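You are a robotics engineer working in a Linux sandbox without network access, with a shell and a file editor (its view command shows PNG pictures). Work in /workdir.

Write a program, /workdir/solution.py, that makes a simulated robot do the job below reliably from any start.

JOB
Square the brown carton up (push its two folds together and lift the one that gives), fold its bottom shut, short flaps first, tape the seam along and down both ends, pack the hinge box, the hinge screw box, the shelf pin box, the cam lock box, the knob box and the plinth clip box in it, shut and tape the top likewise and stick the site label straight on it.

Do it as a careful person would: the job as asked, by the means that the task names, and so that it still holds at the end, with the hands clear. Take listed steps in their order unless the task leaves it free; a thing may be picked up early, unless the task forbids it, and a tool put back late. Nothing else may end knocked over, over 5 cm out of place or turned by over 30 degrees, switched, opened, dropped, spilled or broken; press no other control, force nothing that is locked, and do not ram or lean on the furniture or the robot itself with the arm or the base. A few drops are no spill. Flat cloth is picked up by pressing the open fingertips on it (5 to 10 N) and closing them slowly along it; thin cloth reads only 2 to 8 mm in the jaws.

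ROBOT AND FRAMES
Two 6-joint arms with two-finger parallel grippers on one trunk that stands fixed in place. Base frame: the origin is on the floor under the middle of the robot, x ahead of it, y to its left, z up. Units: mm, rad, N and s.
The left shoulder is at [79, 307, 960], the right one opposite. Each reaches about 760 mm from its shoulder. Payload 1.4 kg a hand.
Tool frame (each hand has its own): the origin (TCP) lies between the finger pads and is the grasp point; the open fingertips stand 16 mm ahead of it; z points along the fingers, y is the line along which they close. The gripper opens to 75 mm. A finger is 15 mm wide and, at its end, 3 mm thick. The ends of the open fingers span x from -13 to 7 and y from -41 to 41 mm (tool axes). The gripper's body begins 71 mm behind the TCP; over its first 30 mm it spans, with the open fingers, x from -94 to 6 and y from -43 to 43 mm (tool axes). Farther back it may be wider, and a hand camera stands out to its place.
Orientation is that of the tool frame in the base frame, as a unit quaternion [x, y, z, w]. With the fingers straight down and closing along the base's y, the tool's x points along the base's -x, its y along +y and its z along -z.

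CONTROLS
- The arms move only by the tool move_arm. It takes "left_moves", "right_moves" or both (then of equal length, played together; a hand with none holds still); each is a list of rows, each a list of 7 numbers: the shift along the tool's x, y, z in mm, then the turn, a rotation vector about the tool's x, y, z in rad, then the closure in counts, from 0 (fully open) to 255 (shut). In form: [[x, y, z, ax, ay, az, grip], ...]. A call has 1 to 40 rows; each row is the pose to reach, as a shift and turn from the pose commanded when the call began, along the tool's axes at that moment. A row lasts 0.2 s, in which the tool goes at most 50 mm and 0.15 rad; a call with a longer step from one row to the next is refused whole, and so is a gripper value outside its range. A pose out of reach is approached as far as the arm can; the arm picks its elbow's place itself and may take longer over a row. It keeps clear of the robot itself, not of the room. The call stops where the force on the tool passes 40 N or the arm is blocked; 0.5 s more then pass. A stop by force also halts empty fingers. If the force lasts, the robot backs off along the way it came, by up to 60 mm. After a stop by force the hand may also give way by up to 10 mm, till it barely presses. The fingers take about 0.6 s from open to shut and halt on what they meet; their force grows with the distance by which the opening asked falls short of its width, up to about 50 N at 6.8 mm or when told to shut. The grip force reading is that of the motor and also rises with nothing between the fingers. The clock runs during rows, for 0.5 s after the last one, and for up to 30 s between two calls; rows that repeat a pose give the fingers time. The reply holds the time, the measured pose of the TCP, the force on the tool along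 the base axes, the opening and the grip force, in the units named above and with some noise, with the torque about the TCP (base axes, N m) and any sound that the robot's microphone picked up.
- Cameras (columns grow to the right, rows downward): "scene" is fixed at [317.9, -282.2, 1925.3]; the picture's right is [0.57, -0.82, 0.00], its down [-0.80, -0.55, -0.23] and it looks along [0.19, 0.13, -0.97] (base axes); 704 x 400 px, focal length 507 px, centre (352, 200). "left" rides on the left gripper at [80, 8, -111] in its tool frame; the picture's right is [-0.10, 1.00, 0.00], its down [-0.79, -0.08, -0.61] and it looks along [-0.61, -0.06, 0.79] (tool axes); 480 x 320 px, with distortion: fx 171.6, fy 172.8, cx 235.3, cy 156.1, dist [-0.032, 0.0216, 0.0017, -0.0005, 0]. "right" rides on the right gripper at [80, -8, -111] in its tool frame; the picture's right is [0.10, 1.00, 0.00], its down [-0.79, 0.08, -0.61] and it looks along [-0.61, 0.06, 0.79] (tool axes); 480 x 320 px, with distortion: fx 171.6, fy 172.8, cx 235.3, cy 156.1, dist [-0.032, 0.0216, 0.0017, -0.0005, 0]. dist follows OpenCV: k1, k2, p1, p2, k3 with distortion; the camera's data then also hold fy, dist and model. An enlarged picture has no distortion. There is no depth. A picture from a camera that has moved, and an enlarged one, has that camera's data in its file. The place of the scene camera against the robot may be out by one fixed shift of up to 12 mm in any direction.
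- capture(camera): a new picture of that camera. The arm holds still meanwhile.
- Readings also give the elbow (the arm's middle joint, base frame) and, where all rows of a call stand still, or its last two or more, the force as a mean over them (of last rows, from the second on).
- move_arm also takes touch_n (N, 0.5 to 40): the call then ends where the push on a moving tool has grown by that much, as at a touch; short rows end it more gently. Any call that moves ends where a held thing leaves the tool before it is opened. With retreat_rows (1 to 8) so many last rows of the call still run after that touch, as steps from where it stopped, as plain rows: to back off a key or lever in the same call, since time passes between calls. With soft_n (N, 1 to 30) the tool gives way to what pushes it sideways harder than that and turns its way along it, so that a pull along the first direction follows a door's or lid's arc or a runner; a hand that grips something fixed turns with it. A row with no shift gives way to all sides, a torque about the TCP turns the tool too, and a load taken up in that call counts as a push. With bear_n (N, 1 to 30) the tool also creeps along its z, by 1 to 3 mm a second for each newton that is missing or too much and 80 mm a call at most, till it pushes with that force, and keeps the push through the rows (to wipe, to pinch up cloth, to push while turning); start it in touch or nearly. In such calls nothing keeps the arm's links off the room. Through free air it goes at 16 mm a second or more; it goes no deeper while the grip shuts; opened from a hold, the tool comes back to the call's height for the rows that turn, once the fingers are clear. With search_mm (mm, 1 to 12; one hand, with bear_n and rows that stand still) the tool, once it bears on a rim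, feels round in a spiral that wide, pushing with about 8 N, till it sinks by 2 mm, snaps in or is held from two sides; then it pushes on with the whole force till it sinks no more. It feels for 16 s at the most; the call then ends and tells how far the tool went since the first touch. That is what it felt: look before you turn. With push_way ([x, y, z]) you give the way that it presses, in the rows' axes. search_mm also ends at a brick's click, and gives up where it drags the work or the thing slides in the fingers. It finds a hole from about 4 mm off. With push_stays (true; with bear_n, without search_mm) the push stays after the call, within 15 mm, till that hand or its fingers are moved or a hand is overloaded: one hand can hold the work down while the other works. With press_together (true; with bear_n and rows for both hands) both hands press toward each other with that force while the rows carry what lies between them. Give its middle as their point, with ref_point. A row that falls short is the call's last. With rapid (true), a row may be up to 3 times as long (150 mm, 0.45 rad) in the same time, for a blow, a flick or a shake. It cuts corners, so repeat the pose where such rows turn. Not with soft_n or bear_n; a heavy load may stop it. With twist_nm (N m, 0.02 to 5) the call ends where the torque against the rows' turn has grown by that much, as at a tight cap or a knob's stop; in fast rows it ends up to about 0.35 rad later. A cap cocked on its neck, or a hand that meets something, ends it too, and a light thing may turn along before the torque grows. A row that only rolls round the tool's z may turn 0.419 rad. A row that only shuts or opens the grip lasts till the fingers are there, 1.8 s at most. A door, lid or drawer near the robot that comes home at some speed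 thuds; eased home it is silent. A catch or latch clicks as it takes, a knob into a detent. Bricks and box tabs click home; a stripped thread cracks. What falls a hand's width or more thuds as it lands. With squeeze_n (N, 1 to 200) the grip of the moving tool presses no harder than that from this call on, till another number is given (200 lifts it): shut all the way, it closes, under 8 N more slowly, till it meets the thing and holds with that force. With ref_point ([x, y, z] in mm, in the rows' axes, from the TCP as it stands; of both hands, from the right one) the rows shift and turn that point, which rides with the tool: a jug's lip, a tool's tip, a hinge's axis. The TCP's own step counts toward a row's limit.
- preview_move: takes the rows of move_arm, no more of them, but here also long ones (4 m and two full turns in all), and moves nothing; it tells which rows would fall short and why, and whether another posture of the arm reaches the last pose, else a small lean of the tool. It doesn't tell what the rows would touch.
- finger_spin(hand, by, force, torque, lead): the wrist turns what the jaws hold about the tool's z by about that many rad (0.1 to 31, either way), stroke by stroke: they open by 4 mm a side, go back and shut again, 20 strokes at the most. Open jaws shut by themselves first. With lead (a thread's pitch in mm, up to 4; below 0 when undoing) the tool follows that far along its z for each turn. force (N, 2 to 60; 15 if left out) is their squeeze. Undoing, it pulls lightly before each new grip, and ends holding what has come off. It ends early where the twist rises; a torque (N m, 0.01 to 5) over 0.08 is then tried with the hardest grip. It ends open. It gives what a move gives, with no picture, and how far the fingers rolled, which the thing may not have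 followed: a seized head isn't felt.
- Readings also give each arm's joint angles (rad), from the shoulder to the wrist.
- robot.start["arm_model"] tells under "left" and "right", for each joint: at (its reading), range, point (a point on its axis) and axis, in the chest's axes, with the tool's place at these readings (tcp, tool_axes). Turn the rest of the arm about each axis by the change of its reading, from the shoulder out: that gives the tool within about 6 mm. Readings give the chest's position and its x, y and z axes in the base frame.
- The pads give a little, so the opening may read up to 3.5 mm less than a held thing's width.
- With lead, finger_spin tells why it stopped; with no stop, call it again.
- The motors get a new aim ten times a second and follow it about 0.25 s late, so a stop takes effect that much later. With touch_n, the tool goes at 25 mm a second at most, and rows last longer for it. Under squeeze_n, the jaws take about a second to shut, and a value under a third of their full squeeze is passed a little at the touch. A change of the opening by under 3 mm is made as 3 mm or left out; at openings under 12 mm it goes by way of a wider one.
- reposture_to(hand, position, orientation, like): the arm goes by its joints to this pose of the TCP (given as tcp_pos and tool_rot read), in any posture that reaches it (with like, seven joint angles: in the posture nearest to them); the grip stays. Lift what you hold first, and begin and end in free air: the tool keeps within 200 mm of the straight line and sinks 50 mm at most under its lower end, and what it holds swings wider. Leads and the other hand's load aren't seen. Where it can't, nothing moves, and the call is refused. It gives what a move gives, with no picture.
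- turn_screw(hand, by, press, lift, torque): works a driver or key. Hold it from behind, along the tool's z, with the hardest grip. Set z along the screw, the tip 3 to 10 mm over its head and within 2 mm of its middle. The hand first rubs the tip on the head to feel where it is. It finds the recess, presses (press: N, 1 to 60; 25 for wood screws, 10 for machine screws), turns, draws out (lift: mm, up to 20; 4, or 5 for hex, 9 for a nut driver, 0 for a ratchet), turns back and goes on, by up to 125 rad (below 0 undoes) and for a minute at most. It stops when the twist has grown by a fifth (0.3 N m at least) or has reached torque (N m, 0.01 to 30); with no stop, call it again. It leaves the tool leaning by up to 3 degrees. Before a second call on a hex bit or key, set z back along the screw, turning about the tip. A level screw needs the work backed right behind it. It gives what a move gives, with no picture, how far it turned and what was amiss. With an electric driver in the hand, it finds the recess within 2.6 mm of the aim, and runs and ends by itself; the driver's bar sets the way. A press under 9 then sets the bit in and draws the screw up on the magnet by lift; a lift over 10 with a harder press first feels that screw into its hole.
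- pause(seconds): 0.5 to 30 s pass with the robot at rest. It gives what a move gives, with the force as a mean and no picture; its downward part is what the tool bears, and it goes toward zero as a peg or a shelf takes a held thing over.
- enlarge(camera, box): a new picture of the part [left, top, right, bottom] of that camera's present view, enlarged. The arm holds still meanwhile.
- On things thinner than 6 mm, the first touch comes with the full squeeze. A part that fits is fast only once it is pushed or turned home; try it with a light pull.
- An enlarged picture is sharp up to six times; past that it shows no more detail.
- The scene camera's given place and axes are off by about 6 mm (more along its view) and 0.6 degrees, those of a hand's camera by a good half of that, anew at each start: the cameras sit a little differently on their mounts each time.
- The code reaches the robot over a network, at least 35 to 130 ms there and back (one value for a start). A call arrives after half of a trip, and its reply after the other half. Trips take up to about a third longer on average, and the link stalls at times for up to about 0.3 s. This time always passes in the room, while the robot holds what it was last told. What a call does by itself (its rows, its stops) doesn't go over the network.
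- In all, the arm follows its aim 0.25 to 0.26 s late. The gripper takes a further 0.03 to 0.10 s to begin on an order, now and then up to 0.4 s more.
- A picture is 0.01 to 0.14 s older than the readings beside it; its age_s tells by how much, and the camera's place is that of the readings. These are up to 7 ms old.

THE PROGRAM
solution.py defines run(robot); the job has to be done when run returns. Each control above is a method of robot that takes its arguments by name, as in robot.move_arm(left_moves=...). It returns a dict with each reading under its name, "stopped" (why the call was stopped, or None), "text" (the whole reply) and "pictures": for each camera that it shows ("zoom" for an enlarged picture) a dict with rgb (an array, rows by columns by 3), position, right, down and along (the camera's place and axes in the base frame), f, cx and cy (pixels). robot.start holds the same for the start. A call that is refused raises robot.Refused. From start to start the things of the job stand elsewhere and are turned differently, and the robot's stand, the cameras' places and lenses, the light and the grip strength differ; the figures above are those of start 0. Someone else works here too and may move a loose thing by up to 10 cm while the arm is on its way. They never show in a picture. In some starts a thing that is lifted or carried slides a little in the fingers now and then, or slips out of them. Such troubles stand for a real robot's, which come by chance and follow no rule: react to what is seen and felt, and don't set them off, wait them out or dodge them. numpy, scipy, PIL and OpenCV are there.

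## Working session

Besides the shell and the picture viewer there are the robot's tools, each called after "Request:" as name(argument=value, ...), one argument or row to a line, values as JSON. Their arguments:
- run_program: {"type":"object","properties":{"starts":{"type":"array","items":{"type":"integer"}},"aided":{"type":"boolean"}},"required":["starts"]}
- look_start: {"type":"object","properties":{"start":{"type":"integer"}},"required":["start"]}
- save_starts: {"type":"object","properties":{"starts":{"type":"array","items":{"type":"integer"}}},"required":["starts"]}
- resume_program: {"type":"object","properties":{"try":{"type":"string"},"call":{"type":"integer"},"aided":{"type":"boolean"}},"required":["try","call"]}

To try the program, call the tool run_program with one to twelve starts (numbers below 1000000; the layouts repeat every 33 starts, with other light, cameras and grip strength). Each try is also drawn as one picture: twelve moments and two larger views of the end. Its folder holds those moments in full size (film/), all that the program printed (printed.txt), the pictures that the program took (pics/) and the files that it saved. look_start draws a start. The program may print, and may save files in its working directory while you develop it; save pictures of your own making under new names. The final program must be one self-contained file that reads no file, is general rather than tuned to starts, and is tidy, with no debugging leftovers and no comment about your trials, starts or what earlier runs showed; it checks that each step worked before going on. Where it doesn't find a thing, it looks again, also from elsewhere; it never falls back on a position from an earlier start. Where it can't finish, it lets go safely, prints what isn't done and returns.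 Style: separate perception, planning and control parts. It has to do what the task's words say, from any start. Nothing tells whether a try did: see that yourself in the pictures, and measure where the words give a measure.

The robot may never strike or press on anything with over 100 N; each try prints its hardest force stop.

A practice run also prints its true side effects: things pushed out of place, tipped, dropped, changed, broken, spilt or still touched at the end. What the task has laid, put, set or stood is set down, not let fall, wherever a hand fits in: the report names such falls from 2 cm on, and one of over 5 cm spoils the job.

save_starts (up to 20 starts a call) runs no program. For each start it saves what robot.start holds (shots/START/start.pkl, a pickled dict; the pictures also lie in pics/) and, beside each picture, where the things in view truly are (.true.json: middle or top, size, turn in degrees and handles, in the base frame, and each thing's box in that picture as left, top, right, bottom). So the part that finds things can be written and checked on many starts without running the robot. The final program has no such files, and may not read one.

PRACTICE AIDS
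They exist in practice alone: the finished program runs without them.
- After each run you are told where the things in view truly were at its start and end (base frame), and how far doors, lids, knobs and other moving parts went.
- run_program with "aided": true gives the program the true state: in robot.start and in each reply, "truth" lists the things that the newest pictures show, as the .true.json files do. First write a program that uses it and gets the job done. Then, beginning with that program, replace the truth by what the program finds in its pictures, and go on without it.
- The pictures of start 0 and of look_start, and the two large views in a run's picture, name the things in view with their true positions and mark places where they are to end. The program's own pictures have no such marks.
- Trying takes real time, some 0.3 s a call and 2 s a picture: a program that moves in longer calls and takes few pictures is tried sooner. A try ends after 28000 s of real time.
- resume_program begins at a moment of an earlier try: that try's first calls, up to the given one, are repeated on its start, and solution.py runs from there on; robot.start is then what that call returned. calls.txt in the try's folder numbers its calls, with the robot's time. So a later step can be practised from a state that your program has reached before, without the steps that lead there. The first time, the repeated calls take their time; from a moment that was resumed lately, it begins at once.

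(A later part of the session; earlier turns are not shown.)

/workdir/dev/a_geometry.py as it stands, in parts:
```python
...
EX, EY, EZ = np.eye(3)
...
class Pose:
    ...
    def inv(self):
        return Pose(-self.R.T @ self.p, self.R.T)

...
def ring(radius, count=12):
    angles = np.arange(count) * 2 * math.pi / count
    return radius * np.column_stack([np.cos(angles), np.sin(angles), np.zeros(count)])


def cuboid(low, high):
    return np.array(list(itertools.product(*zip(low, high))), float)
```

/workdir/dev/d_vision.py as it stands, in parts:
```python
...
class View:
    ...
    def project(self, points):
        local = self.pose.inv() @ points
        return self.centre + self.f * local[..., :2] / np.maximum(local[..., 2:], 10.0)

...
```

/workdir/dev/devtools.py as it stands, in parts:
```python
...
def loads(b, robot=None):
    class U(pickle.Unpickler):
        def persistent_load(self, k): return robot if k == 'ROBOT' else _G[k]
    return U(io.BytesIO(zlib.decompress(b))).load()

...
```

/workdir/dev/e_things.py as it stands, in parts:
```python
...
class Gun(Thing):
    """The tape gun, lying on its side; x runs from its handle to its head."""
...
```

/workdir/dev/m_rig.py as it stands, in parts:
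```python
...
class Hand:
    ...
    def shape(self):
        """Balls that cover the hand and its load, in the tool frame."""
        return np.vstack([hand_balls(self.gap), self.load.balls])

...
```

```bash
cd /workdir; for d in runs/085_start* runs/081_start*; do echo "-- $d"; grep -B0 -A9 "roller (112, 12, 42)" $d/log.txt | grep -v "^--" | awk '{ if ($1=="held") printf("\n  held %s | ", $0); else if ($0 ~ /heard/) printf("[%s] ", $NF); else if ($0 ~ /roller \(133/) printf("%s ", $3) }' ; echo; done 2>&1 | cut -c1-200
```

```text
-- runs/085_start12

  held    held [-0.2 -0.9 -0.2] 2.21 1.00 roller [-0.3  0.9  7.1] | [rip] -12, -14, [rip] -25, -35, [rip] -44, 
  held    held [ 1.4 -0.7 -0.1] 1.42 1.00 roller [1.3 0.7 5. ] | [rip] -12, -14, [rip] -25, -35, [rip] -44, 
-- runs/085_start13

  held    held [ 2.  -1.4 -0.3] 3.54 1.00 roller [ 1.5  1.4 11.9] | [rip] -12, -14, -25, -35, [rip] -44, [snap] 
  held    held [ 0.4 -1.6 -0.9] 0.48 1.00 roller [0.2 1.6 2.5] | [rip] -12, -14, [rip] -25, -35, [rip] -44, 
-- runs/085_start15

  held    held [ 0.2 -0.9 -0. ] 2.87 1.00 roller [-0.   0.9  9.2] | [rip] -12, -14, -25, [rip] -35, [rip] -44, 
  held    held [-0.9 -1.2 -0.2] 2.60 1.00 roller [-1.1  1.2  8.2] | [rip] -12, -14, [rip] -25, -35, [rip] -44, 
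-- runs/085_start16

  held    held [-0.4 -0.6 -0.1] 0.23 1.00 roller [-0.5  0.6  0.7] | [rip] -12, -14, [rip] -25, -35, [rip] -44, 
  held    held [-1.  -0.8 -0.1] 1.24 1.00 roller [-1.1  0.8  3.8] | [rip] -12, -14, [rip] -25, -35, [rip] -44, 
-- runs/085_start17

  held    held [ 0.3 -1.7 -0.3] 1.85 1.00 roller [0.1 1.7 6.2] | [rip] -12, -14, [rip] -25, -35, [rip] -44, 
  held    held [ 0.3 -0.6 -0.1] 2.54 0.79 roller [0.1 0.6 8.2] | -12, -14, -25, -35, -44, [snap] 
  held    held [ 0.6 -0.6 -0.1] 2.91 0.85 roller [0.3 0.6 9.5] | -12, -14, -25, -35, -44, [snap] 
  held    held [ 0.5 -0.6 -0.1] 2.82 0.88 roller [0.2 0.6 9.3] | -12, -14, -25, -35, -44, [snap] 
  held    held [ 1.  -0.5 -0.1] 3.27 1.00 roller [ 0.6  0.5 10.8] | -12, -14, -25, -35, -44, [snap] 
-- runs/085_start18

  held    held [ 0.4 -1.5 -0.3] 3.25 1.00 roller [ 0.   1.5 10.7] | -12, -14, -25, -35, -44, [snap] 
  held    held [-0.2 -1.7 -0.3] 3.98 1.00 roller [-0.8  1.7 12.8] | -12, -14, -25, -35, -44, [snap] [tool] 
-- runs/085_start19

  held    held [-0.8 -0.9 -0.1] 0.52 1.00 roller [-0.8  0.9  1.6] | [rip] -12, -14, [rip] -25, -35, [rip] -44, 
  held    held [ 0.8 -0.8 -0.1] 1.27 1.00 roller [0.7 0.8 4.3] | [rip] -12, -14, [rip] -25, -35, [rip] -44, 
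-- runs/085_start35

  held    held [-1.  -0.9 -0.1] -0.35 0.97 roller [-1.   0.9 -1.3] | [rip] -12, -14, [rip] -25, -35, [rip] -44, 
  held    held [-0.1 -0.8 -0.1] 0.91 1.00 roller [-0.2  0.8  3. ] | [rip] -12, -14, [rip] -25, -35, [rip] -44, 
-- runs/081_start0

-- runs/081_start1

  held    held [-0.8 -1.6 -0.2] 1.86 1.00 roller [-0.9  1.6  5.9] | [rip] -12, -14, [rip] -25, -35, [rip] -44, 
  held    held [-0.5 -1.7 -0.2] 2.04 1.00 roller [-0.6  1.7  6.5] | [rip] -12, -14, [rip] -25, -35, [rip] -44, 
-- runs/081_start10

  held    held [-0.3 -1.3 -0. ] 1.86 1.00 roller [-0.4  1.3  5.8] | [rip] -12, -14, [rip] -25, -35, [rip] -44, 
  held    held [ 0.4 -1.3 -0.2] 1.35 1.00 roller [0.3 1.3 4.6] | [rip] -12, -14, [rip] -25, [rip] -35, -44, 
-- runs/081_start12

-- runs/081_start13

  held    held [ 0.2 -1.5 -0.3] 3.05 1.00 roller [-0.1  1.5 10. ] | [rip] -12, -14, -25, [rip] -35, -44, [snap] 
-- runs/081_start14

  held    held [ 2.9 -1.8 -0.2] 0.50 1.00 roller [2.8 1.8 2.4] | [rip] -12, -14, [rip] -25, -35, [rip] -44, 
  held    held [ 0.5 -1.9 -0.2] 0.77 0.97 roller [0.5 1.9 2.7] | [rip] -12, -14, [rip] -25, -35, [rip] -44, 
-- runs/081_start6

  held    held [ 0.6 -1.4 -0.2] 2.52 1.00 roller [0.3 1.4 8.4] | [rip] -12, -14, [rip] -25, -35, [rip] -44, 
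  held    held [ 3.3 -1.  -0.2] 1.96 1.00 roller [3.  1.  7.2] | [rip] -12, -14, [rip] -25, -35, [rip] -44, 
-- runs/081_start7

  held    held [ 0.  -1.4 -0.2] 1.48 1.00 roller [-0.1  1.4  4.9] | [rip] -12, -14, [rip] -25, -35, [rip] -44, 
  held    held [ 1.  -1.6 -0.2] 2.94 1.00 roller [0.7 1.6 9.8] | [rip] -12, -14, -25, -35, -44, [snap] 
```

```bash
cd /workdir; awk '/^class Stroke/{p=1} /^class LayDown/{p=0} p' dev/g_moves.py; awk '/^class Gun\(/{p=1} /^class Label/{p=0} p' dev/e_things.py
```

```text
class Stroke(Manoeuvre):
    """The gun's roller goes up the right wall, along the seam and down the left wall."""

    WALL_PUSH, TOP_PUSH = 5.3, 7.0
    # Rows of the roller's y and z, and the slope at which the handle rises ahead of it.
    RISING = ((-132, -45, 82), (-132, -45, 82), (-132, -33, 82), (-132, -20, 82), (-132, -8, 82))
    FIRST_CORNER = ((-136, 0, 82), (-134, 22, 80), (-110, 22, 76))
    FIRST_HALF = ((-110, 12, 76), (-108, 12, 76), (-85, 12, 74), (-55, 12, 72), (-22, 12, 71))
    SECOND_HALF = ((-22, 12, 71), (4, 12, 70), (30, 12, 63), (58, 12, 54), (82, 12, 46), (100, 12, 42), (112, 12, 42))
    LAST_CORNER = ((119, 22, 42), (146, 17, 42), (146, -12, 42))
    SINKING = ((133, -12, 42), (133, -14, 42), (133, -25, 42), (133, -35, 41), (133, -44, 40))
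    CUTTING = ((145, -50, 58), (158, -60, 58))
    LEAVING = ((160, -30, 50), (160, 50, 50), (0, 70, 70))

    def load(self):
        return Gun.load(self.grasp.inv())

    def at(self, y, z, slope, force=NO_FORCE, trim=NO_FORCE):
        gun = Pose.aimed(trim + (0, y, z), -EX, (0, -cos(slope), -sin(slope))).stepped(-Gun.ROLLER)
        return self.step(gun @ self.grasp, SHUT, force, self.grasp.inv() @ Gun.ROLLER)

    def roller(self, tool):
        return self.frame.inv() @ tool @ self.grasp.inv() @ Gun.ROLLER

    def outline(self):
        rows = self.FIRST_CORNER[1], *self.SECOND_HALF[1::2], self.LAST_CORNER[1], self.CUTTING[-1]
        return [self.at(-170, -45, 82), self.at(*self.RISING[0], EY * self.WALL_PUSH),
                self.at(*self.SINKING[-1], -EY * self.WALL_PUSH), *(self.at(*row) for row in rows)]


class Gun(Thing):
    """The tape gun, lying on its side; x runs from its handle to its head."""

    MIDDLE_HEIGHT, HANDLE_Y = 30.0, -20.0
    ROLL, ROLL_RADIUS, ROLLER = vec(31.5, 5, 30), 53.0, vec(136, -55.5, 30)
    WEIGHT, BALANCE, SQUEEZE = 4.6, vec(10, 0, 30), 200.0
    width = 22.0
    colours = ("scarlet", "amber")
    spacing, grid = 6.0, 4.0

    def __init__(self):
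        roll = np.vstack([ring(self.ROLL_RADIUS, 24) + self.ROLL + EZ * z for z in (-24, 24.5)])
        super().__init__("tape gun", [roll, cuboid((-156, -31, 18), (-31, -9, 45))])

    @classmethod
    def load(cls, place):
        """The gun as the load of a hand in whose tool frame it has this place."""
        balls = [balls_at(ring(26, 6) + cls.ROLL, 33), balls_at([cls.ROLLER + EZ * z for z in (-16, 0, 16)], 14),
                 [(100, -35, 22, 20)], balls_at([(x, cls.HANDLE_Y, 30) for x in range(-50, -150, -30)], 18)]
        return Load(placed(place, np.vstack(balls)), cls.WEIGHT, place @ cls.BALANCE)

    @classmethod
    def held(cls, views, tool, grasp):
        """The tool's pose in the frame of the gun that it holds, going by the red hub and the handle's end."""
        red_parts = ring(35.5, 24) + cls.ROLL + EZ * 26, cuboid((-156, -31, 18), (-100, -9, 45))

        def place(values):
            return Pose(values[:3], turn(EY, values[3])) @ grasp.inv()

        fit = fit_shape([(view, view.likeness("scarlet")) for view in views],
                        lambda values: [tool @ place(values) @ part for part in red_parts],
                        np.zeros(4), (8, 2, 2, 0.2), (25, 16, 10, 6, 3), 3.0)
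        log('   held', fit.values[:3], fit.values[3] / DEG, fit.agreement, 'roller', grasp @ place(fit.values) @ cls.ROLLER - cls.ROLLER)  # dev
        return place(fit.values * (1, 0, 1, 1)).inv() if fit.agreement > 0.5 else grasp

    def blocks(self):
        return [Block(self.place, (-158, -32, 0), (-20, 0, 46)), Block(self.place, (-20, -45, 0), (82, 57, 58)),
                Block(self.place, (80, -70, 0), (150, -20, 58))]
```

```bash
cd /workdir; ls runs/085_start17 | tr '\n' ' '; echo; cat runs/085_start17/printed.txt | tail -20 | cut -c1-300; cat dev/devtools.py
```

```text
calls.txt cp_01.pkl cp_02.pkl cp_03.pkl cp_04.pkl cp_05.pkl cp_06.pkl cp_07.pkl cp_08.pkl cp_09.pkl cp_10.pkl cp_11.pkl cp_12.pkl cp_13.pkl cp_14.pkl cp_15.pkl cp_16.pkl cp_17.pkl film.png held_0221.pkl held_0230.pkl held_0247.pkl held_0523.pkl held_0532.pkl held_0549.pkl held_0590.pkl held_0599.pkl held_0616.pkl held_0657.pkl held_0666.pkl held_0683.pkl held_0724.pkl held_0733.pkl held_0750.pkl log.txt peek_0133.jpg peek_0135.jpg peek_0138.jpg peek_0141.jpg peek_0155.jpg peek_0157.jpg peek_0174.jpg peek_0195.jpg peek_0207.jpg peek_0273.jpg peek_0314.jpg peek_0329.jpg peek_0357.jpg peek_0372.jpg peek_0399.jpg peek_0426.jpg peek_0438.jpg peek_0440.jpg peek_0443.jpg peek_0456.jpg peek_0458.jpg peek_0474.jpg peek_0477.jpg peek_0497.jpg peek_0509.jpg peek_0566.jpg peek_0576.jpg peek_0633.jpg peek_0643.jpg peek_0700.jpg peek_0710.jpg peek_0767.jpg printed.txt saw_0062.jpg saw_0062.pkl saw_0068.jpg saw_0068.pkl saw_0074.jpg saw_0074.pkl saw_0079.jpg saw_0079.pkl saw_0095.jpg saw_0095.pkl saw_0100.jpg saw_0100.pkl saw_0109.jpg saw_0109.pkl saw_0113.jpg saw_0113.pkl saw_0121.jpg saw_0121.pkl saw_0128.jpg saw_0128.pkl saw_0145.jpg saw_0145.pkl saw_0153.jpg saw_0153.pkl saw_0161.jpg saw_0161.pkl saw_0169.jpg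 saw_0169.pkl saw_0179.jpg saw_0179.pkl saw_0185.jpg saw_0185.pkl saw_0192.jpg saw_0192.pkl saw_0200.jpg saw_0200.pkl saw_0211.jpg saw_0211.pkl saw_0219.jpg saw_0219.pkl saw_0262.jpg saw_0262.pkl saw_0269.jpg saw_0269.pkl saw_0276.jpg saw_0276.pkl saw_0280.jpg saw_0280.pkl saw_0288.jpg saw_0288.pkl saw_0292.jpg saw_0292.pkl saw_0299.jpg saw_0299.pkl saw_0304.jpg saw_0304.pkl saw_0310.jpg saw_0310.pkl saw_0319.jpg saw_0319.pkl saw_0325.jpg saw_0325.pkl saw_0333.jpg saw_0333.pkl saw_0342.jpg saw_0342.pkl saw_0346.jpg saw_0346.pkl saw_0353.jpg saw_0353.pkl saw_0361.jpg saw_0361.pkl saw_0368.jpg saw_0368.pkl saw_0375.jpg saw_0375.pkl saw_0383.jpg saw_0383.pkl saw_0388.jpg saw_0388.pkl saw_0395.jpg saw_0395.pkl saw_0402.jpg saw_0402.pkl saw_0410.jpg saw_0410.pkl saw_0415.jpg saw_0415.pkl saw_0422.jpg saw_0422.pkl saw_0433.jpg saw_0433.pkl saw_0448.jpg saw_0448.pkl saw_0454.jpg saw_0454.pkl saw_0462.jpg saw_0462.pkl saw_0468.jpg saw_0468.pkl saw_0481.jpg saw_0481.pkl saw_0487.jpg saw_0487.pkl saw_0494.jpg saw_0494.pkl saw_0502.jpg saw_0502.pkl saw_0513.jpg saw_0513.pkl saw_0521.jpg saw_0521.pkl saw_0565.jpg saw_0565.pkl saw_0571.jpg saw_0571.pkl saw_0574.jpg saw_0574.pkl saw_0580.jpg saw_0580.pkl saw_0588.jpg saw_0588.pkl saw_0632.jpg saw_0632.pkl saw_0638.jpg saw_0638.pkl saw_0641.jpg saw_0641.pkl saw_0647.jpg saw_0647.pkl saw_0655.jpg saw_0655.pkl saw_0699.jpg saw_0699.pkl saw_0705.jpg saw_0705.pkl saw_0708.jpg saw_0708.pkl saw_0714.jpg saw_0714.pkl saw_0722.jpg saw_0722.pkl saw_0766.jpg saw_0766.pkl solution.py 
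Trying again, since the strip of tape has a gap.
Trying again, since the strip of tape has a gap.
Trying again, since the strip of tape has a gap.
Stopped, since the strip of tape has a gap. Not done: tape the top, put the tape gun back, stick the label on, smooth the label down, take the hands away.


# ---------------- development aids (not part of the final program) ----------------
import traceback, pickle, json, time, sys, io, zlib
np.set_printoptions(precision=1, suppress=True, linewidth=170)
_LOG = ['']; DRY = False; STRICT = False; _G = globals()
def log(*a):
    _LOG.append(' '.join(f'{x:.2f}' if isinstance(x, float) else str(x) for x in a))
    with open('log.txt', 'w') as f: f.write('\n'.join(_LOG) + '\n')
def I(v): return ','.join(str(int(round(x))) for x in v)

class Spy:
    def __init__(self, robot, n0=0):
        self._r = robot; self.n = n0; self.Refused = robot.Refused; self.start = robot.start
        self.truth = {t['name']: t for t in robot.start.get('truth', [])}; self.fresh = list(self.truth); self.clock = 0
    def __getattr__(self, name):
        f = getattr(self._r, name)
        def call(**k):
            r = f(**k); self.n += 1
            self.clock = r.get('clock', self.clock)
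            if r.get('truth'):
                self.truth.update({t['name']: t for t in r['truth']}); self.fresh = [t['name'] for t in r['truth']]
            extra = [l for l in r['text'].split('\n') if not l.startswith(('clock', 'left_', 'right_', 'chest', 'taken', 'left joints', 'right joints', 'stops so far'))]
            if extra and name not in ('enlarge',): log('   !!', self.n, ' | '.join(extra).replace('; the commanded pose is now the measured one','').replace(', approached as far as the arm can',''))
            if r.get('stopped') and STRICT: raise RuntimeError(r['stopped'])
            return r
        return call

class _P(pickle.Pickler):
    def persistent_id(self, o):
        if isinstance(o, type) and _G.get(o.__name__) is o and o.__name__ != 'Rotation': return o.__name__
        if isinstance(o, Spy): return 'ROBOT'
def dumps(o):
    b = io.BytesIO(); _P(b).dump(o); return zlib.compress(b.getvalue(), 3)
def loads(b, robot=None):
    class U(pickle.Unpickler):
        def persistent_load(self, k): return robot if k == 'ROBOT' else _G[k]
    return U(io.BytesIO(zlib.decompress(b))).load()

def checkpoint(job, name):
    job.rig.note(job.rig.robot.pause(seconds=0.5))
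    for v in job.eyes.wide.values(): v.rgb = None
    with open(f'cp_{name}.pkl', 'wb') as f: f.write(dumps((job.rig.robot.n, job)))
    log('== checkpoint', name, 'call', job.rig.robot.n, f't{job.rig.robot.clock:.0f}')

def begin(robot):
    spy = Spy(robot)
    if not RESUME: job = Job(spy)
    else:
        spy.n, job = min((loads(b, spy) for b in RESUME), key=lambda c: sum(math.dist(h.read.p, robot.start[s + '_tcp_pos']) for s, h in c[1].rig.hands.items())); job.equip(); job.planner.rated = {}; [vars(h).setdefault('thing', None) for h in job.rig.hands.values()]; job.world.boxes.sort(key=lambda b: [k[0] for k in Box.KINDS].index(b.name))
    _G['JOB'] = job
    return job

def st(tag, sides=SIDES):
    rig = JOB.rig
    log(f'[{rig.robot.n}] {tag}', *[f'| {s[0]} tip {I(h.at @ TIP)} lag {I(h.at.p - h.aim.p)} push {I(h.push())} g{h.gap:.1f}' for s, h in rig.hands.items() if s in sides])

def zoom(centre, radius, camera='scene'):
    v = JOB.eyes.whole(camera); c = np.array(centre, float)
    return JOB.eyes.view(camera, [c + v.pose.R[:, 1] * radius, c - v.pose.R[:, 1] * radius])

def carton_truth():
    r = JOB.rig.robot; T = r.truth; out = []
    for n in sorted(r.fresh):
        t = T[n]
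        if n == 'brown carton': out.append(f"carton {I(t['centre'])} yaw {t['yaw']} tilt {t['tilt']}")
        elif 'carton' in n and 'now' in t and (abs(t['now']) > 1.5): out.append(''.join(w[0] for w in n.split()[2:]) + f" {t['now']:.0f}")
    if out: log('    truth:', ', '.join(out))

def why(P, m, *touched, balls=None):
    arm = P.arms[m.side]; w = P.world; worst = (9, '')
    groups = {'table': w.blocks()[:1], 'stand': list(w.STAND), **{t.name[:6]: t.blocks() for t in w.things() if t.name not in [x.name for x in touched]}}
    for k, s in enumerate(m.outline()):
        r = arm.room(s.pose); q = arm.joints(s.pose)
        worst = min(worst, (r / 12 / DEG, f'step{k} joints {None if q is None else I(q / DEG)}'))
        if q is None: continue
        worst = min(worst, (arm.room(arm.aim(s, m.load())) / 6 / DEG, f'step{k} aim'))
        B = arm_balls(arm, q, np.vstack([hand_balls(s.opening), m.load().balls])); want = wanted_gaps(B)
        for n, b in groups.items():
            g = Obstacles(b).gaps(B); i = np.argmin(g / want); worst = min(worst, (g[i] / want[i], f'step{k} ball{i} {n} {g[i]:.0f}mm'))
        if balls is not None:
            g = Obstacles(w.STAND[:1], balls).gaps(B); i = np.argmin(g / want); worst = min(worst, (g[i] / want[i] + 1e-6, f'step{k} ball{i} balls {g[i]:.0f}mm'))
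    return worst[1]
def dm(m): return type(m).__name__ + '(' + ' '.join(f'{getattr(m, k, None)}' for k in m.choices) + f') {m.ease:.2f}'

PEEK = True; SAVE = True
def peek(centre=None, radius=230):
    if PEEK and not DRY and JOB.world.carton.place:
        c = JOB.world.carton; v = zoom(c.place.p + (0, 0, 100) if centre is None else centre, radius); carton_truth()
        cv2.imwrite(f'peek_{JOB.rig.robot.n:04d}.jpg', v.rgb[..., ::-1])
def overlay(v,things=(),scale=1.0,hid=True):
    im=v.rgb[...,::-1].copy()
    if hid: im[v.hidden>0.5]=(im[v.hidden>0.5]*0.7+np.array([70,0,70])).clip(0,255)
    for t in things:
        if t.place:
            for s in t.solids():
                p=v.project(t.place@s)
                if np.abs(p).max()<5000: cv2.polylines(im,[cv2.convexHull((p*8).round().astype(np.int32))],True,(0,255,0),1,cv2.LINE_AA,3)
    return cv2.resize(im,None,fx=scale,fy=scale,interpolation=cv2.INTER_AREA)
def seen(t, was, views, last, fits):
    extra = f' spread {t.spread / DEG:.0f} flaps {I(t.flaps / DEG)}' if isinstance(t, Carton) else ''
    text = f'  saw {t.name} by {"".join(v.camera[0] for v in views)} {last} ' + (f'at {I(t.place.p[:2])}/{t.place.yaw / DEG:.0f} moved {I(t.place.p[:2] - was.p[:2])}/{(t.place.yaw - was.yaw) / DEG:.1f}{extra}' if fits else 'FAILED')
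    if 'JOB' not in _G: return print(text)
    n = JOB.rig.robot.n; log(f'[{n}]' + text)
    if SAVE:
        cv2.imwrite(f'saw_{n:04d}.jpg', np.hstack([overlay(v, [t], 320 / v.size[1]) for v in views]))
        slim = [copy.copy(v) for v in views]
        for v in slim: vars(v).pop('tone', None)
        open(f'saw_{n:04d}.pkl', 'wb').write(dumps((t.supposed(place=was), slim)))
FIRST = None; LAST = 99
def dev_step(job, k, step):
    if k < (getattr(job, 'at_step', 0) if FIRST is None else FIRST) or k > LAST + 1: return False
    if k > getattr(job, 'at_step', 0): job.at_step = k; checkpoint(job, f'{k:02d}'); _LOG[-1] += ' -> ' + step.__name__
    return k <= LAST
```

```bash
cd /workdir; cat dev/n_lookout.py dev/m_rig.py
```

```text
# ======================================================================================
# Control: looking
# ======================================================================================

class Lookout:
    """Takes the pictures and keeps the world up to date with them."""

    ASIDE = {"left": (75, -15, 115, 65, 0, 0), "right": (-100, -15, 115, 65, 0, 0)}
    SURVEY_POSTURES = {
        "left": ((-5, 10, 100, 10, -45, 105), (-60, 0, 145, 15, 50, 100), (-10, -10, 90, 75, 0, 15),
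                 (-30, 10, 70, 80, -20, -15), (-35, -10, 100, 55, -20, -55), (-50, 10, 105, 15, 5, -100),
                 (-15, 10, 130, -15, -50, -95), (20, 0, 120, 80, -50, -105)),
        "right": ((-70, 10, 115, 55, 60, 95), (-25, -10, 145, 65, 65, 85), (-5, 10, 135, -30, 70, 100),
                  (55, -10, 130, 20, -15, 65), (15, 10, 100, 45, 0, -10), (75, -5, 145, 75, -65, -55),
                  (55, 10, 90, 70, -20, -105), (-5, -5, 125, -15, 60, -85))}
    ANY_YAW, SLIGHT_YAW = np.arange(0, 180, 15) * DEG, np.arange(-48, 49, 8) * DEG

    def __init__(self, rig, world):
        self.rig, self.world, self.drift, self.whites = rig, world, Pose(), {}
        self.wide = {camera: View(picture, camera) for camera, picture in rig.robot.start["pictures"].items()}
        self.seats = {side: hand.read.inv() @ self.wide[side].told for side, hand in rig.hands.items()}

    def whole(self, camera):
        """The camera's whole view as it is placed now, without a new picture."""
        wide = self.wide[camera]
        wide.pose = self.rig.hands[camera].at @ self.seats[camera] if camera in SIDES else self.drift @ wide.told
        return wide

    def view(self, camera, points=None):
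        """A new picture of the part of a camera's view that holds these points."""
        wide, hand = self.whole(camera), self.rig.hands.get(camera)
        box = (0, 0, *wide.size) if points is None else wide.box_round(points)
        reply = self.rig.robot.enlarge(camera=camera, box=[int(value) for value in box])
        view = View(reply["pictures"]["zoom"], camera, hand and hand.read)
        view.pose = hand.arm.camera(hand.read, view.told)[0] if hand else self.drift @ view.told
        view.white = self.whites.get(camera, view.white)
        for each in self.rig.hands.values():
            parts = arm_parts(each.arm, each.arm.joints(each.read) + each.arm.offsets, each.at, each.gap)
            if each is hand:
                view.hide(parts[:3], 2)
            else:
                view.hide(parts, 6)
                view.hide([placed(each.at, each.load.balls)], 2)
        return view

    def region(self, centre, half, height):
        return cuboid((-half[0], -half[1], 0), (*half, height)) + centre

    def step_aside(self, hand):
        self.rig.travel(hand, Step(hand.arm.chain(vec(*self.ASIDE[hand.side]) * DEG)[1]), self.world.blocks())

    def shows(self, camera, point):
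        wide = self.whole(camera)
        return (wide.pose.inv() @ point)[2] > 60 and np.all(np.abs(wide.project(point) / wide.size - 0.5) < 0.5)

    def views_of(self, thing, corners, reach):
        """New pictures round a thing's corners from each camera that has them in view and doesn't carry it."""
        points = cuboid(corners.min(0) - (reach, reach, 0), corners.max(0) + (reach, reach, 0))
        carriers = [side for side, hand in self.rig.hands.items() if hand.thing and hand.thing.name == thing.name]
        views = [self.view(camera, points) for camera in self.wide
                 if camera not in carriers and self.shows(camera, points.mean(0))]
        on_table = thing.loose and thing is not self.world.carton
        return [self.screened(view, points.mean(0)) for view in views] if on_table else views

    def screened(self, view, point):
        """The view, with those of the carton's panels marked that stand before a point."""
        for screen in self.world.carton.screens(view.pose.p, point):
            fill_hull(view.hidden, view.project(screen))
        return view

    def find(self, thing):
        """Locate a thing anew: where it was, then farther round, then with the hands looking from elsewhere.

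        If it may also be in other states, the one that matches best is taken. A surprise needs a better match.
        """
        for stage, needed in enumerate(((0.6, 0.72), (thing.enough, 0.72), (thing.enough, 0.6), (thing.enough,) * 2)):
            states = [state.supposed() for state in (thing, *thing.other_states)]
            corners = np.vstack([state.corners() for state in states])
            for hand in self.rig.hands.values():
                if stage > 1 and not hand.busy:
                    self.watch(hand, corners.mean(0), distance=110 + 90 * stage)
            reach, turns = (140, thing.turns) if stage else (25, vec(0, -6, 6) * DEG)
            views = self.views_of(thing, corners, reach + 5)
            fits = {state: fit for state in states
                    if views and (fit := state.locate(views, state.place.p, (reach, reach), state.place.yaw + turns))}
            best = max(fits, key=lambda state: fits[state].agreement + 0.03 * (state is states[0]), default=None)
            surprise = best is not states[0] or thing.place.gap(best.place)[0] > 30
            if best and fits[best].agreement > needed[int(surprise)] and fits[best].spread[:2].max() < thing.vaguest:
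                vars(thing).update(vars(best), other_states=())
                return
        raise Trouble(f"the {thing.name} is not to be seen")

    def glimpse(self, thing):
        """Take as the rough place of a thing whose outline can't be made out that of its colour."""
        rough = thing.supposed()
        if not rough.spot(self.views_of(thing, thing.corners(), 145), thing.place.p, (140, 140), self.ANY_YAW):
            raise Trouble(f"the {thing.name} is not to be seen")
        thing.place = rough.place

    def long_flap_stands(self):
        carton = self.world.carton
        views = self.views_of(carton, np.vstack([carton.corners(), carton.top() @ (EZ * 55)]), 10)
        log('   sprung', *(carton.looks_sprung(flap, views) for flap in (Carton.NEAR, Carton.FAR)))  # dev
        return any(carton.looks_sprung(flap, views) > 0.55 for flap in (Carton.NEAR, Carton.FAR))

    def hold_on_gun(self, grasp):
        """The right hand's grasp of the gun: this one, unless the gun is seen to have slid in the fingers."""
        tool = self.rig.right.at
        views = self.view("right"), self.view("scene", tool @ grasp.inv() @ cuboid((-200, -70, -20), (-60, 30, 80)))
        if SAVE: open(f'held_{self.rig.robot.n:04d}.pkl', 'wb').write(dumps((views, tool, grasp)))  # dev
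        held = Gun.held(views, tool, grasp)
        return held if math.dist(held.inv() @ Gun.ROLLER, grasp.inv() @ Gun.ROLLER) > 7 else grasp

    def watch(self, hand, point, taken=np.zeros((0, 4)), **given):
        """Take a hand to where its camera sees a point, clear of the balls that are taken; False if there is no room."""
        glance, blocks = Glance(Pose(point), side=hand.side, camera=self.seats[hand.side], **given), self.world.blocks()
        taken = np.vstack([taken, self.rig.hands[other(hand.side)].balls()]) + (0, 0, 0, 35)
        glance = glance.suited({hand.side: hand.arm}, Obstacles(blocks, taken))
        if glance.ease > 0.2:
            self.rig.travel(hand, Step(glance.outline()[0].pose), blocks)
        return glance.ease > 0.2

    def give_way(self, hand, point, taken):
        """Take an idle hand out of the room that the other arm needs, if possible to where it sees a point."""
        if Obstacles(self.world.STAND[1:2], taken).gaps(hand.balls()).min() < 35 and not self.watch(hand, point, taken):
            self.step_aside(hand)

    def boxes_moved(self):
        """Look from above whether the loose boxes are still where they were, and find those that are not."""
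        boxes = self.world.loose_boxes()
        view = boxes and self.view("scene", np.vstack([box.corners() + shift for box in boxes for shift in (-20, 20)]))
        missing = {box: box.place for box in boxes if box.missing_from(self.screened(view, box.place.p))}
        for box in missing:
            self.find(box)
        return any(box.place.gap(place)[0] > 8 for box, place in missing.items())

    def searches(self):
        """For each thing, the middle and half size of the part of the table to search, and its yaws."""
        world, z = self.world, self.world.height
        searches = {box: (vec(480, 140, z), (290, 300), self.ANY_YAW) for box in world.boxes}
        searches[world.carton] = (vec(460, -280, z), (200, 220), self.SLIGHT_YAW)
        searches[world.gun] = (vec(500, -610, z), (220, 200), self.SLIGHT_YAW)
        searches[world.label] = (vec(620, 60, z), (180, 220), self.SLIGHT_YAW)
        searches[world.card] = (vec(700, -220, z), (250, 250), self.SLIGHT_YAW / 2)
        return searches

    def survey(self):
        """Look at the table from above and from both hands, calibrate, and locate everything."""
        rig, world = self.rig, self.world
        for hand in (rig.right, rig.left):
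            self.step_aside(hand)
        self.whites["scene"] = table_colour([self.view("scene")], world.height)
        overviews = [self.view("scene", self.region((x, y, world.height), half, 60))
                     for x, y, half in ((480, 140, (270, 270)), (480, -400, (280, 370)), (740, -220, (260, 400)))]
        close = {side: self.tour(hand) for side, hand in rig.hands.items()}
        self.make_out(overviews + close["left"] + close["right"])
        for hand in rig.hands.values():
            hand.aim = hand.arm.real(hand.told)
        world.surveyed = True

    def tour(self, hand):
        """Pictures of the table from a hand in a round of postures."""
        views = []
        for posture in self.SURVEY_POSTURES[hand.side]:
            self.rig.travel(hand, Step(hand.arm.chain(vec(*posture) * DEG)[1]), self.world.blocks())
            self.rig.note(self.rig.robot.pause(seconds=0.5))
            views.append(self.view(hand.side))
        self.step_aside(hand)
        self.whites[hand.side] = table_colour(views, self.world.height)
        for view in views:
            view.white = self.whites[hand.side]
        return views

    def make_out(self, views):
        """Calibrate on the plainest things, calibrate again on more of them, and make sure of the rest."""
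        world, calibration = self.world, None
        arms = {side: hand.arm for side, hand in self.rig.hands.items()}
        *bright_boxes, dark_box = sorted(world.boxes, key=lambda box: isinstance(box, DarkBox))
        for large, reaches in ([world.carton], (75, 20)), ([world.carton, world.gun, world.label], (25,)):
            seen = [thing for thing in large + bright_boxes if thing.spot(views, *self.searches()[thing])]
            for thing in large:
                if thing not in seen:
                    raise Trouble(f"the {thing.name} is nowhere to be seen")
            calibration = Calibration(arms, views, seen, calibration)
            agreeing = calibration.solve(reaches)
            self.drift, world.height = calibration.drift, calibration.height
        if min(agreeing.values()) < 5:
            raise Trouble("the cameras do not agree on what lies on the table")
        dark_box.lookalikes = [world.label.place @ cuboid(*Label.FEEDER)]
        for box in world.boxes:
            if not box.single_out(views, *self.searches()[box]):
                raise Trouble(f"the {box.name} is nowhere to be seen")
        world.card.spot(views, *self.searches()[world.card])
        world.edge = table_edge(views, world.height, world.things())
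        world.leftmost = max(thing.corners()[:, 1].max() for thing in world.things())


# ======================================================================================
# Control: the robot's calls in terms of real poses in the base frame
# ======================================================================================

class Hand:
    """What one hand was told and what it reads."""

    def __init__(self, side):
        self.side, self.arm = side, Arm(side)
        self.read = self.told = self.aim = self.gap = None
        self.opening, self.in_step = OPEN, False
        self.set_free()

    def set_free(self):
        self.thing, self.grasp, self.load, self.busy = None, None, Load(), False

    def take(self, thing, grasp):
        self.thing, self.grasp, self.load, self.busy = thing, grasp, thing.load(grasp.grasp().inv()), True

    def lose_aim(self, read):
        self.told, self.aim, self.in_step = read, self.arm.real(read), False

    def holds(self, thing):
        return abs(self.gap - thing.width) < 9

    def place_of_load(self, height):
        """The place at this height straight under what the hand carries."""
        pose = self.at @ self.grasp.grasp().inv()
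        return Pose.flat(*pose.p[:2], height, pose.yaw)

    @property
    def at(self):
        return self.arm.real(self.read)

    def push(self, part=TIP):
        """The force that a part of the hand exerts, judged by how far the soft arm is held off its aim."""
        return self.arm.push(self.read, self.told, part, self.load)

    def shape(self):
        """Balls that cover the hand and its load, in the tool frame."""
        return np.vstack([hand_balls(self.gap), self.load.balls])

    def balls(self):
        return arm_balls(self.arm, self.arm.joints(self.read) + self.arm.offsets, self.shape())


class Rig:
    """Turns paths of the hands into the robot's calls."""

    ROW_TIME = 0.2

    def __init__(self, robot):
        self.robot, self.heard = robot, []
        self.hands = {side: Hand(side) for side in SIDES}
        self.left, self.right = self.hands.values()
        self.note(robot.start)
        for hand in self.hands.values():
            hand.told = hand.aim = hand.read

    def note(self, reply):
        for side, hand in self.hands.items():
            hand.read = Pose(reply[side + "_tcp_pos"], Rotation.from_quat(reply[side + "_tool_rot"]).as_matrix())
            hand.gap = reply[side + "_finger_gap"]
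        for sounds in re.findall("heard: (.*)", reply["text"]):
            self.heard += sounds.split(", ")
        return reply

    def move(self, speed=200.0, spin=0.6, settle=0, left=None, right=None, **options):
        """Go through waypoints, each a step, a pose or an opening."""
        paths = {hand: self._waypoints(hand, path)
                 for hand, path in ((self.left, left), (self.right, right)) if path is not None}
        rows = self._rows(paths, speed, spin)
        for hand in rows:
            rows[hand] += rows[hand][-1:] * settle
            allowed = min(-0.03, hand.arm.room(hand.aim) - 0.01)
            if any(hand.arm.room(pose) < max(allowed, -0.5) for pose, _ in rows[hand]):
                raise Trouble(f"the {hand.side} hand cannot reach that far")
        while any(rows.values()):
            count = min(self._rows_in_one_call(hand, rows[hand]) for hand in rows)
            done = self._play({hand: rows[hand][:count] for hand in rows}, options)
            rows = {hand: rows[hand][done:] for hand in rows}

    @staticmethod
    def _waypoints(hand, path):
        points = [(hand.aim, hand.opening)]
        for goal in path if isinstance(path, list) else [path]:
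            aim, opening = points[-1]
            if isinstance(goal, (Pose, Step)):
                step = Step(goal) if isinstance(goal, Pose) else goal
                aim, goal = hand.arm.aim(step, hand.load), step.opening
            points.append((aim, opening if goal is None else goal))
        return points

    def _rows(self, paths, speed, spin):
        """Cut the hands' paths into rows of equal time, keeping the hands in step."""
        count = max(map(len, paths.values()))
        paths = {hand: path + path[-1:] * (count - len(path)) for hand, path in paths.items()}
        times = [0.0]
        for k in range(1, count):
            gaps = np.array([path[k - 1][0].gap(path[k][0]) for path in paths.values()])
            needed = (gaps / (speed, spin)).max() / self.ROW_TIME
            times.append(times[-1] + (needed if needed > 1e-6 else 1.0))
        rows = {hand: [] for hand in paths}
        for place in np.interp(np.linspace(0, times[-1], math.ceil(times[-1]) + 1)[1:], times, range(count)):
            k = max(1, math.ceil(place - 1e-9))
            for hand, path in paths.items():
                rows[hand].append((path[k - 1][0].toward(path[k][0], place - k + 1), path[k][1]))
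        return rows

    @staticmethod
    def _rows_in_one_call(hand, rows):
        for count, (pose, _) in enumerate(rows[:40]):
            if hand.aim.gap(pose)[1] > 2.0:
                return count
        return min(40, len(rows))

    def _play(self, rows, options):
        """One call; returns the number of rows that it did."""
        told = {hand: [hand.arm.reading(pose) for pose, _ in steps] for hand, steps in rows.items()}
        moves = {}
        for hand, steps in rows.items():
            shifts = [hand.told.inv() @ pose for pose in told[hand]]
            moves[hand.side + "_moves"] = [[*shift.p.tolist(), *rotvec(shift.R).tolist(), self._closure(opening)]
                                           for shift, (_, opening) in zip(shifts, steps)]
        resting = {hand: hand.read for hand in self.hands.values() if hand not in rows}
        try:
            reply = self.note(self.robot.move_arm(**moves, **options))
        except self.robot.Refused as refusal:
            raise Trouble(f"a move was refused: {refusal}") from refusal
        news = " ".join(line for line in reply["text"].split("\n") if re.search("^stopped in|out of reach", line))
        last_row = re.search(r"row (\d+)", news)
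        done = min(int(last_row[1]) if last_row else math.inf, *map(len, rows.values()))
        for hand, steps in rows.items():
            (hand.aim, hand.opening), hand.told = steps[done - 1], told[hand][done - 1]
        if reply["stopped"] or news:
            named = [self.hands[side] for side in re.findall("(left|right) hand", news)] or rows
            for hand in rows if reply["stopped"] else named:
                hand.lose_aim(hand.read)
            if reply["stopped"]:
                self._press_on(resting)
            if "left the tool" not in news or any(hand.load.weight for hand in named):
                raise Trouble(news or reply["stopped"])
        return done

    def _press_on(self, resting):
        """A stop also makes the robot aim a resting hand at where it stood; one that was pressing has to go on."""
        for hand, read in resting.items():
            aim = hand.aim
            hand.lose_aim(read)
            if hand.busy and not hand.thing:
                self.move(100, **{hand.side: aim})

    @staticmethod
    def _closure(opening):
        return round(255 * (1 - min(max(opening / OPEN, 0), 1)))

    def travel(self, hand, step, blocks, speed=220.0):
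        """Go through free air to a step, round the blocks and the other arm."""
        opening = hand.opening if step.opening is None else step.opening
        shape = hand.shape() if opening == hand.opening else np.vstack([hand.shape(), hand_balls(opening)])
        obstacles = Obstacles(blocks, self.hands[other(hand.side)].balls())
        way = plan_way(hand.arm, hand.at, step.pose, shape, obstacles, 25.0)
        if way is None:
            raise Trouble(f"there is no free way for the {hand.side} hand")
        self.move(speed, **{hand.side: [Step(pose, opening) for pose in way]})
        self.get_in_step(hand)

    def stop_pushing(self, hands):
        if hands:
            with contextlib.suppress(Trouble):
                self.move(**{hand.side: hand.at for hand in hands})

    def let_go(self, hand):
        """Open the fingers if they hold something, and back off along them."""
        hand.set_free()
        opening = min(hand.gap + 20, OPEN) if hand.gap > hand.opening + 0.3 else hand.opening
        ways = [hand.at.stepped(-EZ * back).moved(EZ * up) for back, up in ((55, 15), (55, 0), (25, 0), (0, 25))]
        with contextlib.suppress(Trouble):
            way = next((way for way in ways if hand.arm.room(way) > 0.02), hand.at)
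            self.move(100, **{hand.side: [opening, opening, way]})

    def get_in_step(self, hand):
        """After a stop the robot's own aim is only roughly known; a move by the joints sets it anew."""
        if not hand.in_step:
            with contextlib.suppress(self.robot.Refused):
                self.note(self.robot.reposture_to(hand=hand.side, position=hand.told.p.tolist(),
                                                  orientation=Rotation.from_matrix(hand.told.R).as_quat().tolist()))
                hand.in_step = True
```

```bash
cd /workdir; export OMP_NUM_THREADS=1; cat dev/off.py; for d in runs/085_start* runs/081_start{1,6,7,10,13,14}; do echo -n "$d: "; grep "   held" $d/log.txt | sed 's/\[ */[/g; s/ *\]/]/g' | awk '{printf("%s ", $NF)}' | tr -d ']'; echo; done
cat > /tmp/h.py <<'E'
exec(open('/workdir/dev/off.py').read())
ims=[]
for f in sys.argv[1:]:
    views,tool,grasp=loads(open(f,'rb').read())
    row=[]
    for v in views:
        im=v.rgb[...,::-1].copy()
        red_parts = ring(35.5, 24) + Gun.ROLL + EZ * 26, cuboid((-156, -31, 18), (-100, -9, 45))
        for part in red_parts:
            p=v.project(tool@grasp.inv()@part); cv2.polylines(im,[cv2.convexHull((p*8).round().astype(np.int32))],True,(0,255,0),1,cv2.LINE_AA,3)
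        row.append(cv2.resize(im,None,fx=420/im.shape[0],fy=420/im.shape[0],interpolation=cv2.INTER_AREA))
    r=np.hstack(row); ims.append(np.pad(r,((0,0),(0,max(0,1400-r.shape[1])),(0,0)))[:,:1400])
cv2.imwrite('/tmp/h.jpg',np.vstack(ims))
E
python3 /tmp/h.py runs/085_start17/held_05{23,32,49}.pkl
```

```text
# offline helpers
import glob,json,pickle,os,sys,time
for _p in sorted(glob.glob('/workdir/dev/[a-z]_*.py')): exec(compile(open(_p).read(),_p,'exec'))
np.set_printoptions(precision=1, suppress=True, linewidth=170)
def I(v): return ','.join(str(int(round(x))) for x in v)
def load(path):
    j=json.load(open(path[:-4]+'.json')); j['rgb']=cv2.imread(path)[...,::-1]
    return View(j)
def rect(v,frame,ur,vr,res,grid=10):
    """picture of the frame's xy plane: x to the right, y down"""
    us=np.arange(ur[0],ur[1],res);vs=np.arange(vr[0],vr[1],res)
    U,V=np.meshgrid(us,vs); px=v.project(frame@np.stack([U,V,U*0],-1)).astype('f4')
    im=cv2.remap(v.rgb[...,::-1].copy(),px[...,0],px[...,1],cv2.INTER_CUBIC)
    if grid:
      for u in range(int(math.ceil(ur[0]/grid))*grid,int(ur[1]),grid):
        for w in range(int(math.ceil(vr[0]/grid))*grid,int(vr[1]),grid):
            c=(int(round((u-ur[0])/res)),int(round((w-vr[0])/res)))
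            big=u%(5*grid)==0 and w%(5*grid)==0
            cv2.circle(im,c,2 if big else 1,(0,0,255) if big else (255,80,0),-1)
            if big: cv2.putText(im,f'{u},{w}',(c[0]+2,c[1]-3),0,0.35,(0,200,0),1)
    return im
def stack(ims,cols):
    h=max(i.shape[0] for i in ims); w=max(i.shape[1] for i in ims)
    M=np.zeros((-(-len(ims)//cols)*h,cols*w,3),np.uint8)
    for k,i in enumerate(ims): M[k//cols*h:k//cols*h+i.shape[0],k%cols*w:k%cols*w+i.shape[1]]=i
    return M
def truth(s):
    T={}
    for c in ('left','right','scene'): T.update({t['name']:t for t in json.load(open(f'/workdir/shots/{s}/pics/000_{c}.true.json'))['things']})
    return T
def flat_truth(s):
    T=truth(s)
    if 'brown carton' in T: t=T['brown carton']; return Pose.flat(*t['centre'][:2],740,(t['yaw']+90)*DEG)
    for n,off in (('back wall',170),('left wall',-35)):
        if 'brown carton '+n in T:
            t=T['brown carton '+n]; a=t['axis']; return Pose.flat(*t['centre'][:2],740,math.atan2(-a[1],-a[0])).stepped((0,off,0))
    t=T['brown carton inside']; return Pose.flat(*t['top'][:2],740,(t['yaw']+90)*DEG).stepped((45,0,0))
exec(compile(open('/workdir/dev/devtools.py').read(),'devtools','exec'))
if 'Job' not in globals():
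    class Job: pass
def views(s,run='051'): return loads(open(f'/workdir/runs/{run}_start{s}/views.pkl','rb').read())
def survey_views(run):
    """the survey's views of a run, rebuilt from its pictures with the calibration that it ended with"""
    n,job=loads(open(f'{run}/cp_01.pkl','rb').read()); eyes,rig=job.eyes,job.rig
    files=[f for f in sorted(glob.glob(f'{run}/pics/*_zoom.png'),key=lambda f:int(os.path.basename(f).split('_')[0]))][1:20]
    class R:
        def enlarge(s,**k): return {'pictures':{'zoom':s.pic}}
    rig.robot=R(); out=[]
    for k,f in enumerate(files):
        cam='scene' if k<3 else 'left' if k<11 else 'right'
        pic=json.load(open(f[:-4]+'.json')); pic['rgb']=cv2.imread(f)[...,::-1]; rig.robot.pic=pic
        for s,h in rig.hands.items():
            h.read=View(pic).told@eyes.seats[s].inv() if s==cam else h.arm.chain(vec(*eyes.ASIDE[s])*DEG)[1]
        out.append(eyes.view(cam))
    return job,out
runs/085_start12: 5.5 6.6 7.1 2.2 1.7 5. 
runs/085_start13: 3.8 4.5 11.9 5.7 7. 2.5 
runs/085_start15: 4.2 3.7 9.2 2.3 3.3 8.2 
runs/085_start16: -1.7 -1.6 0.7 5.4 4.8 3.8 
runs/085_start17: -16.5 -0.4 6.2 10.9 -0.5 8.2 10.9 0.2 9.5 12.1 -0.5 9.3 6.9 -0.2 10.8 
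runs/085_start18: 2.7 2.4 10.7 3.4 2.3 12.8 
runs/085_start19: -3.6 -4.3 1.6 -2.8 -1.2 4.3 
runs/085_start35: -5.2 -5.8 -1.3 -2.6 -1.5 3. 
runs/081_start1: 0.9 -0.1 5.9 -0.1 1.4 6.5 
runs/081_start6: 3.2 3.7 8.4 -0.9 0.6 7.2 
runs/081_start7: -4.7 -4.1 4.9 -2.2 0.4 9.8 
runs/081_start10: 1.1 2.3 5.8 -2.2 -1. 4.6 
runs/081_start13: 5.4 3. 10. 
runs/081_start14: 8.3 0.7 2.4 10.3 1. 2.7 
```

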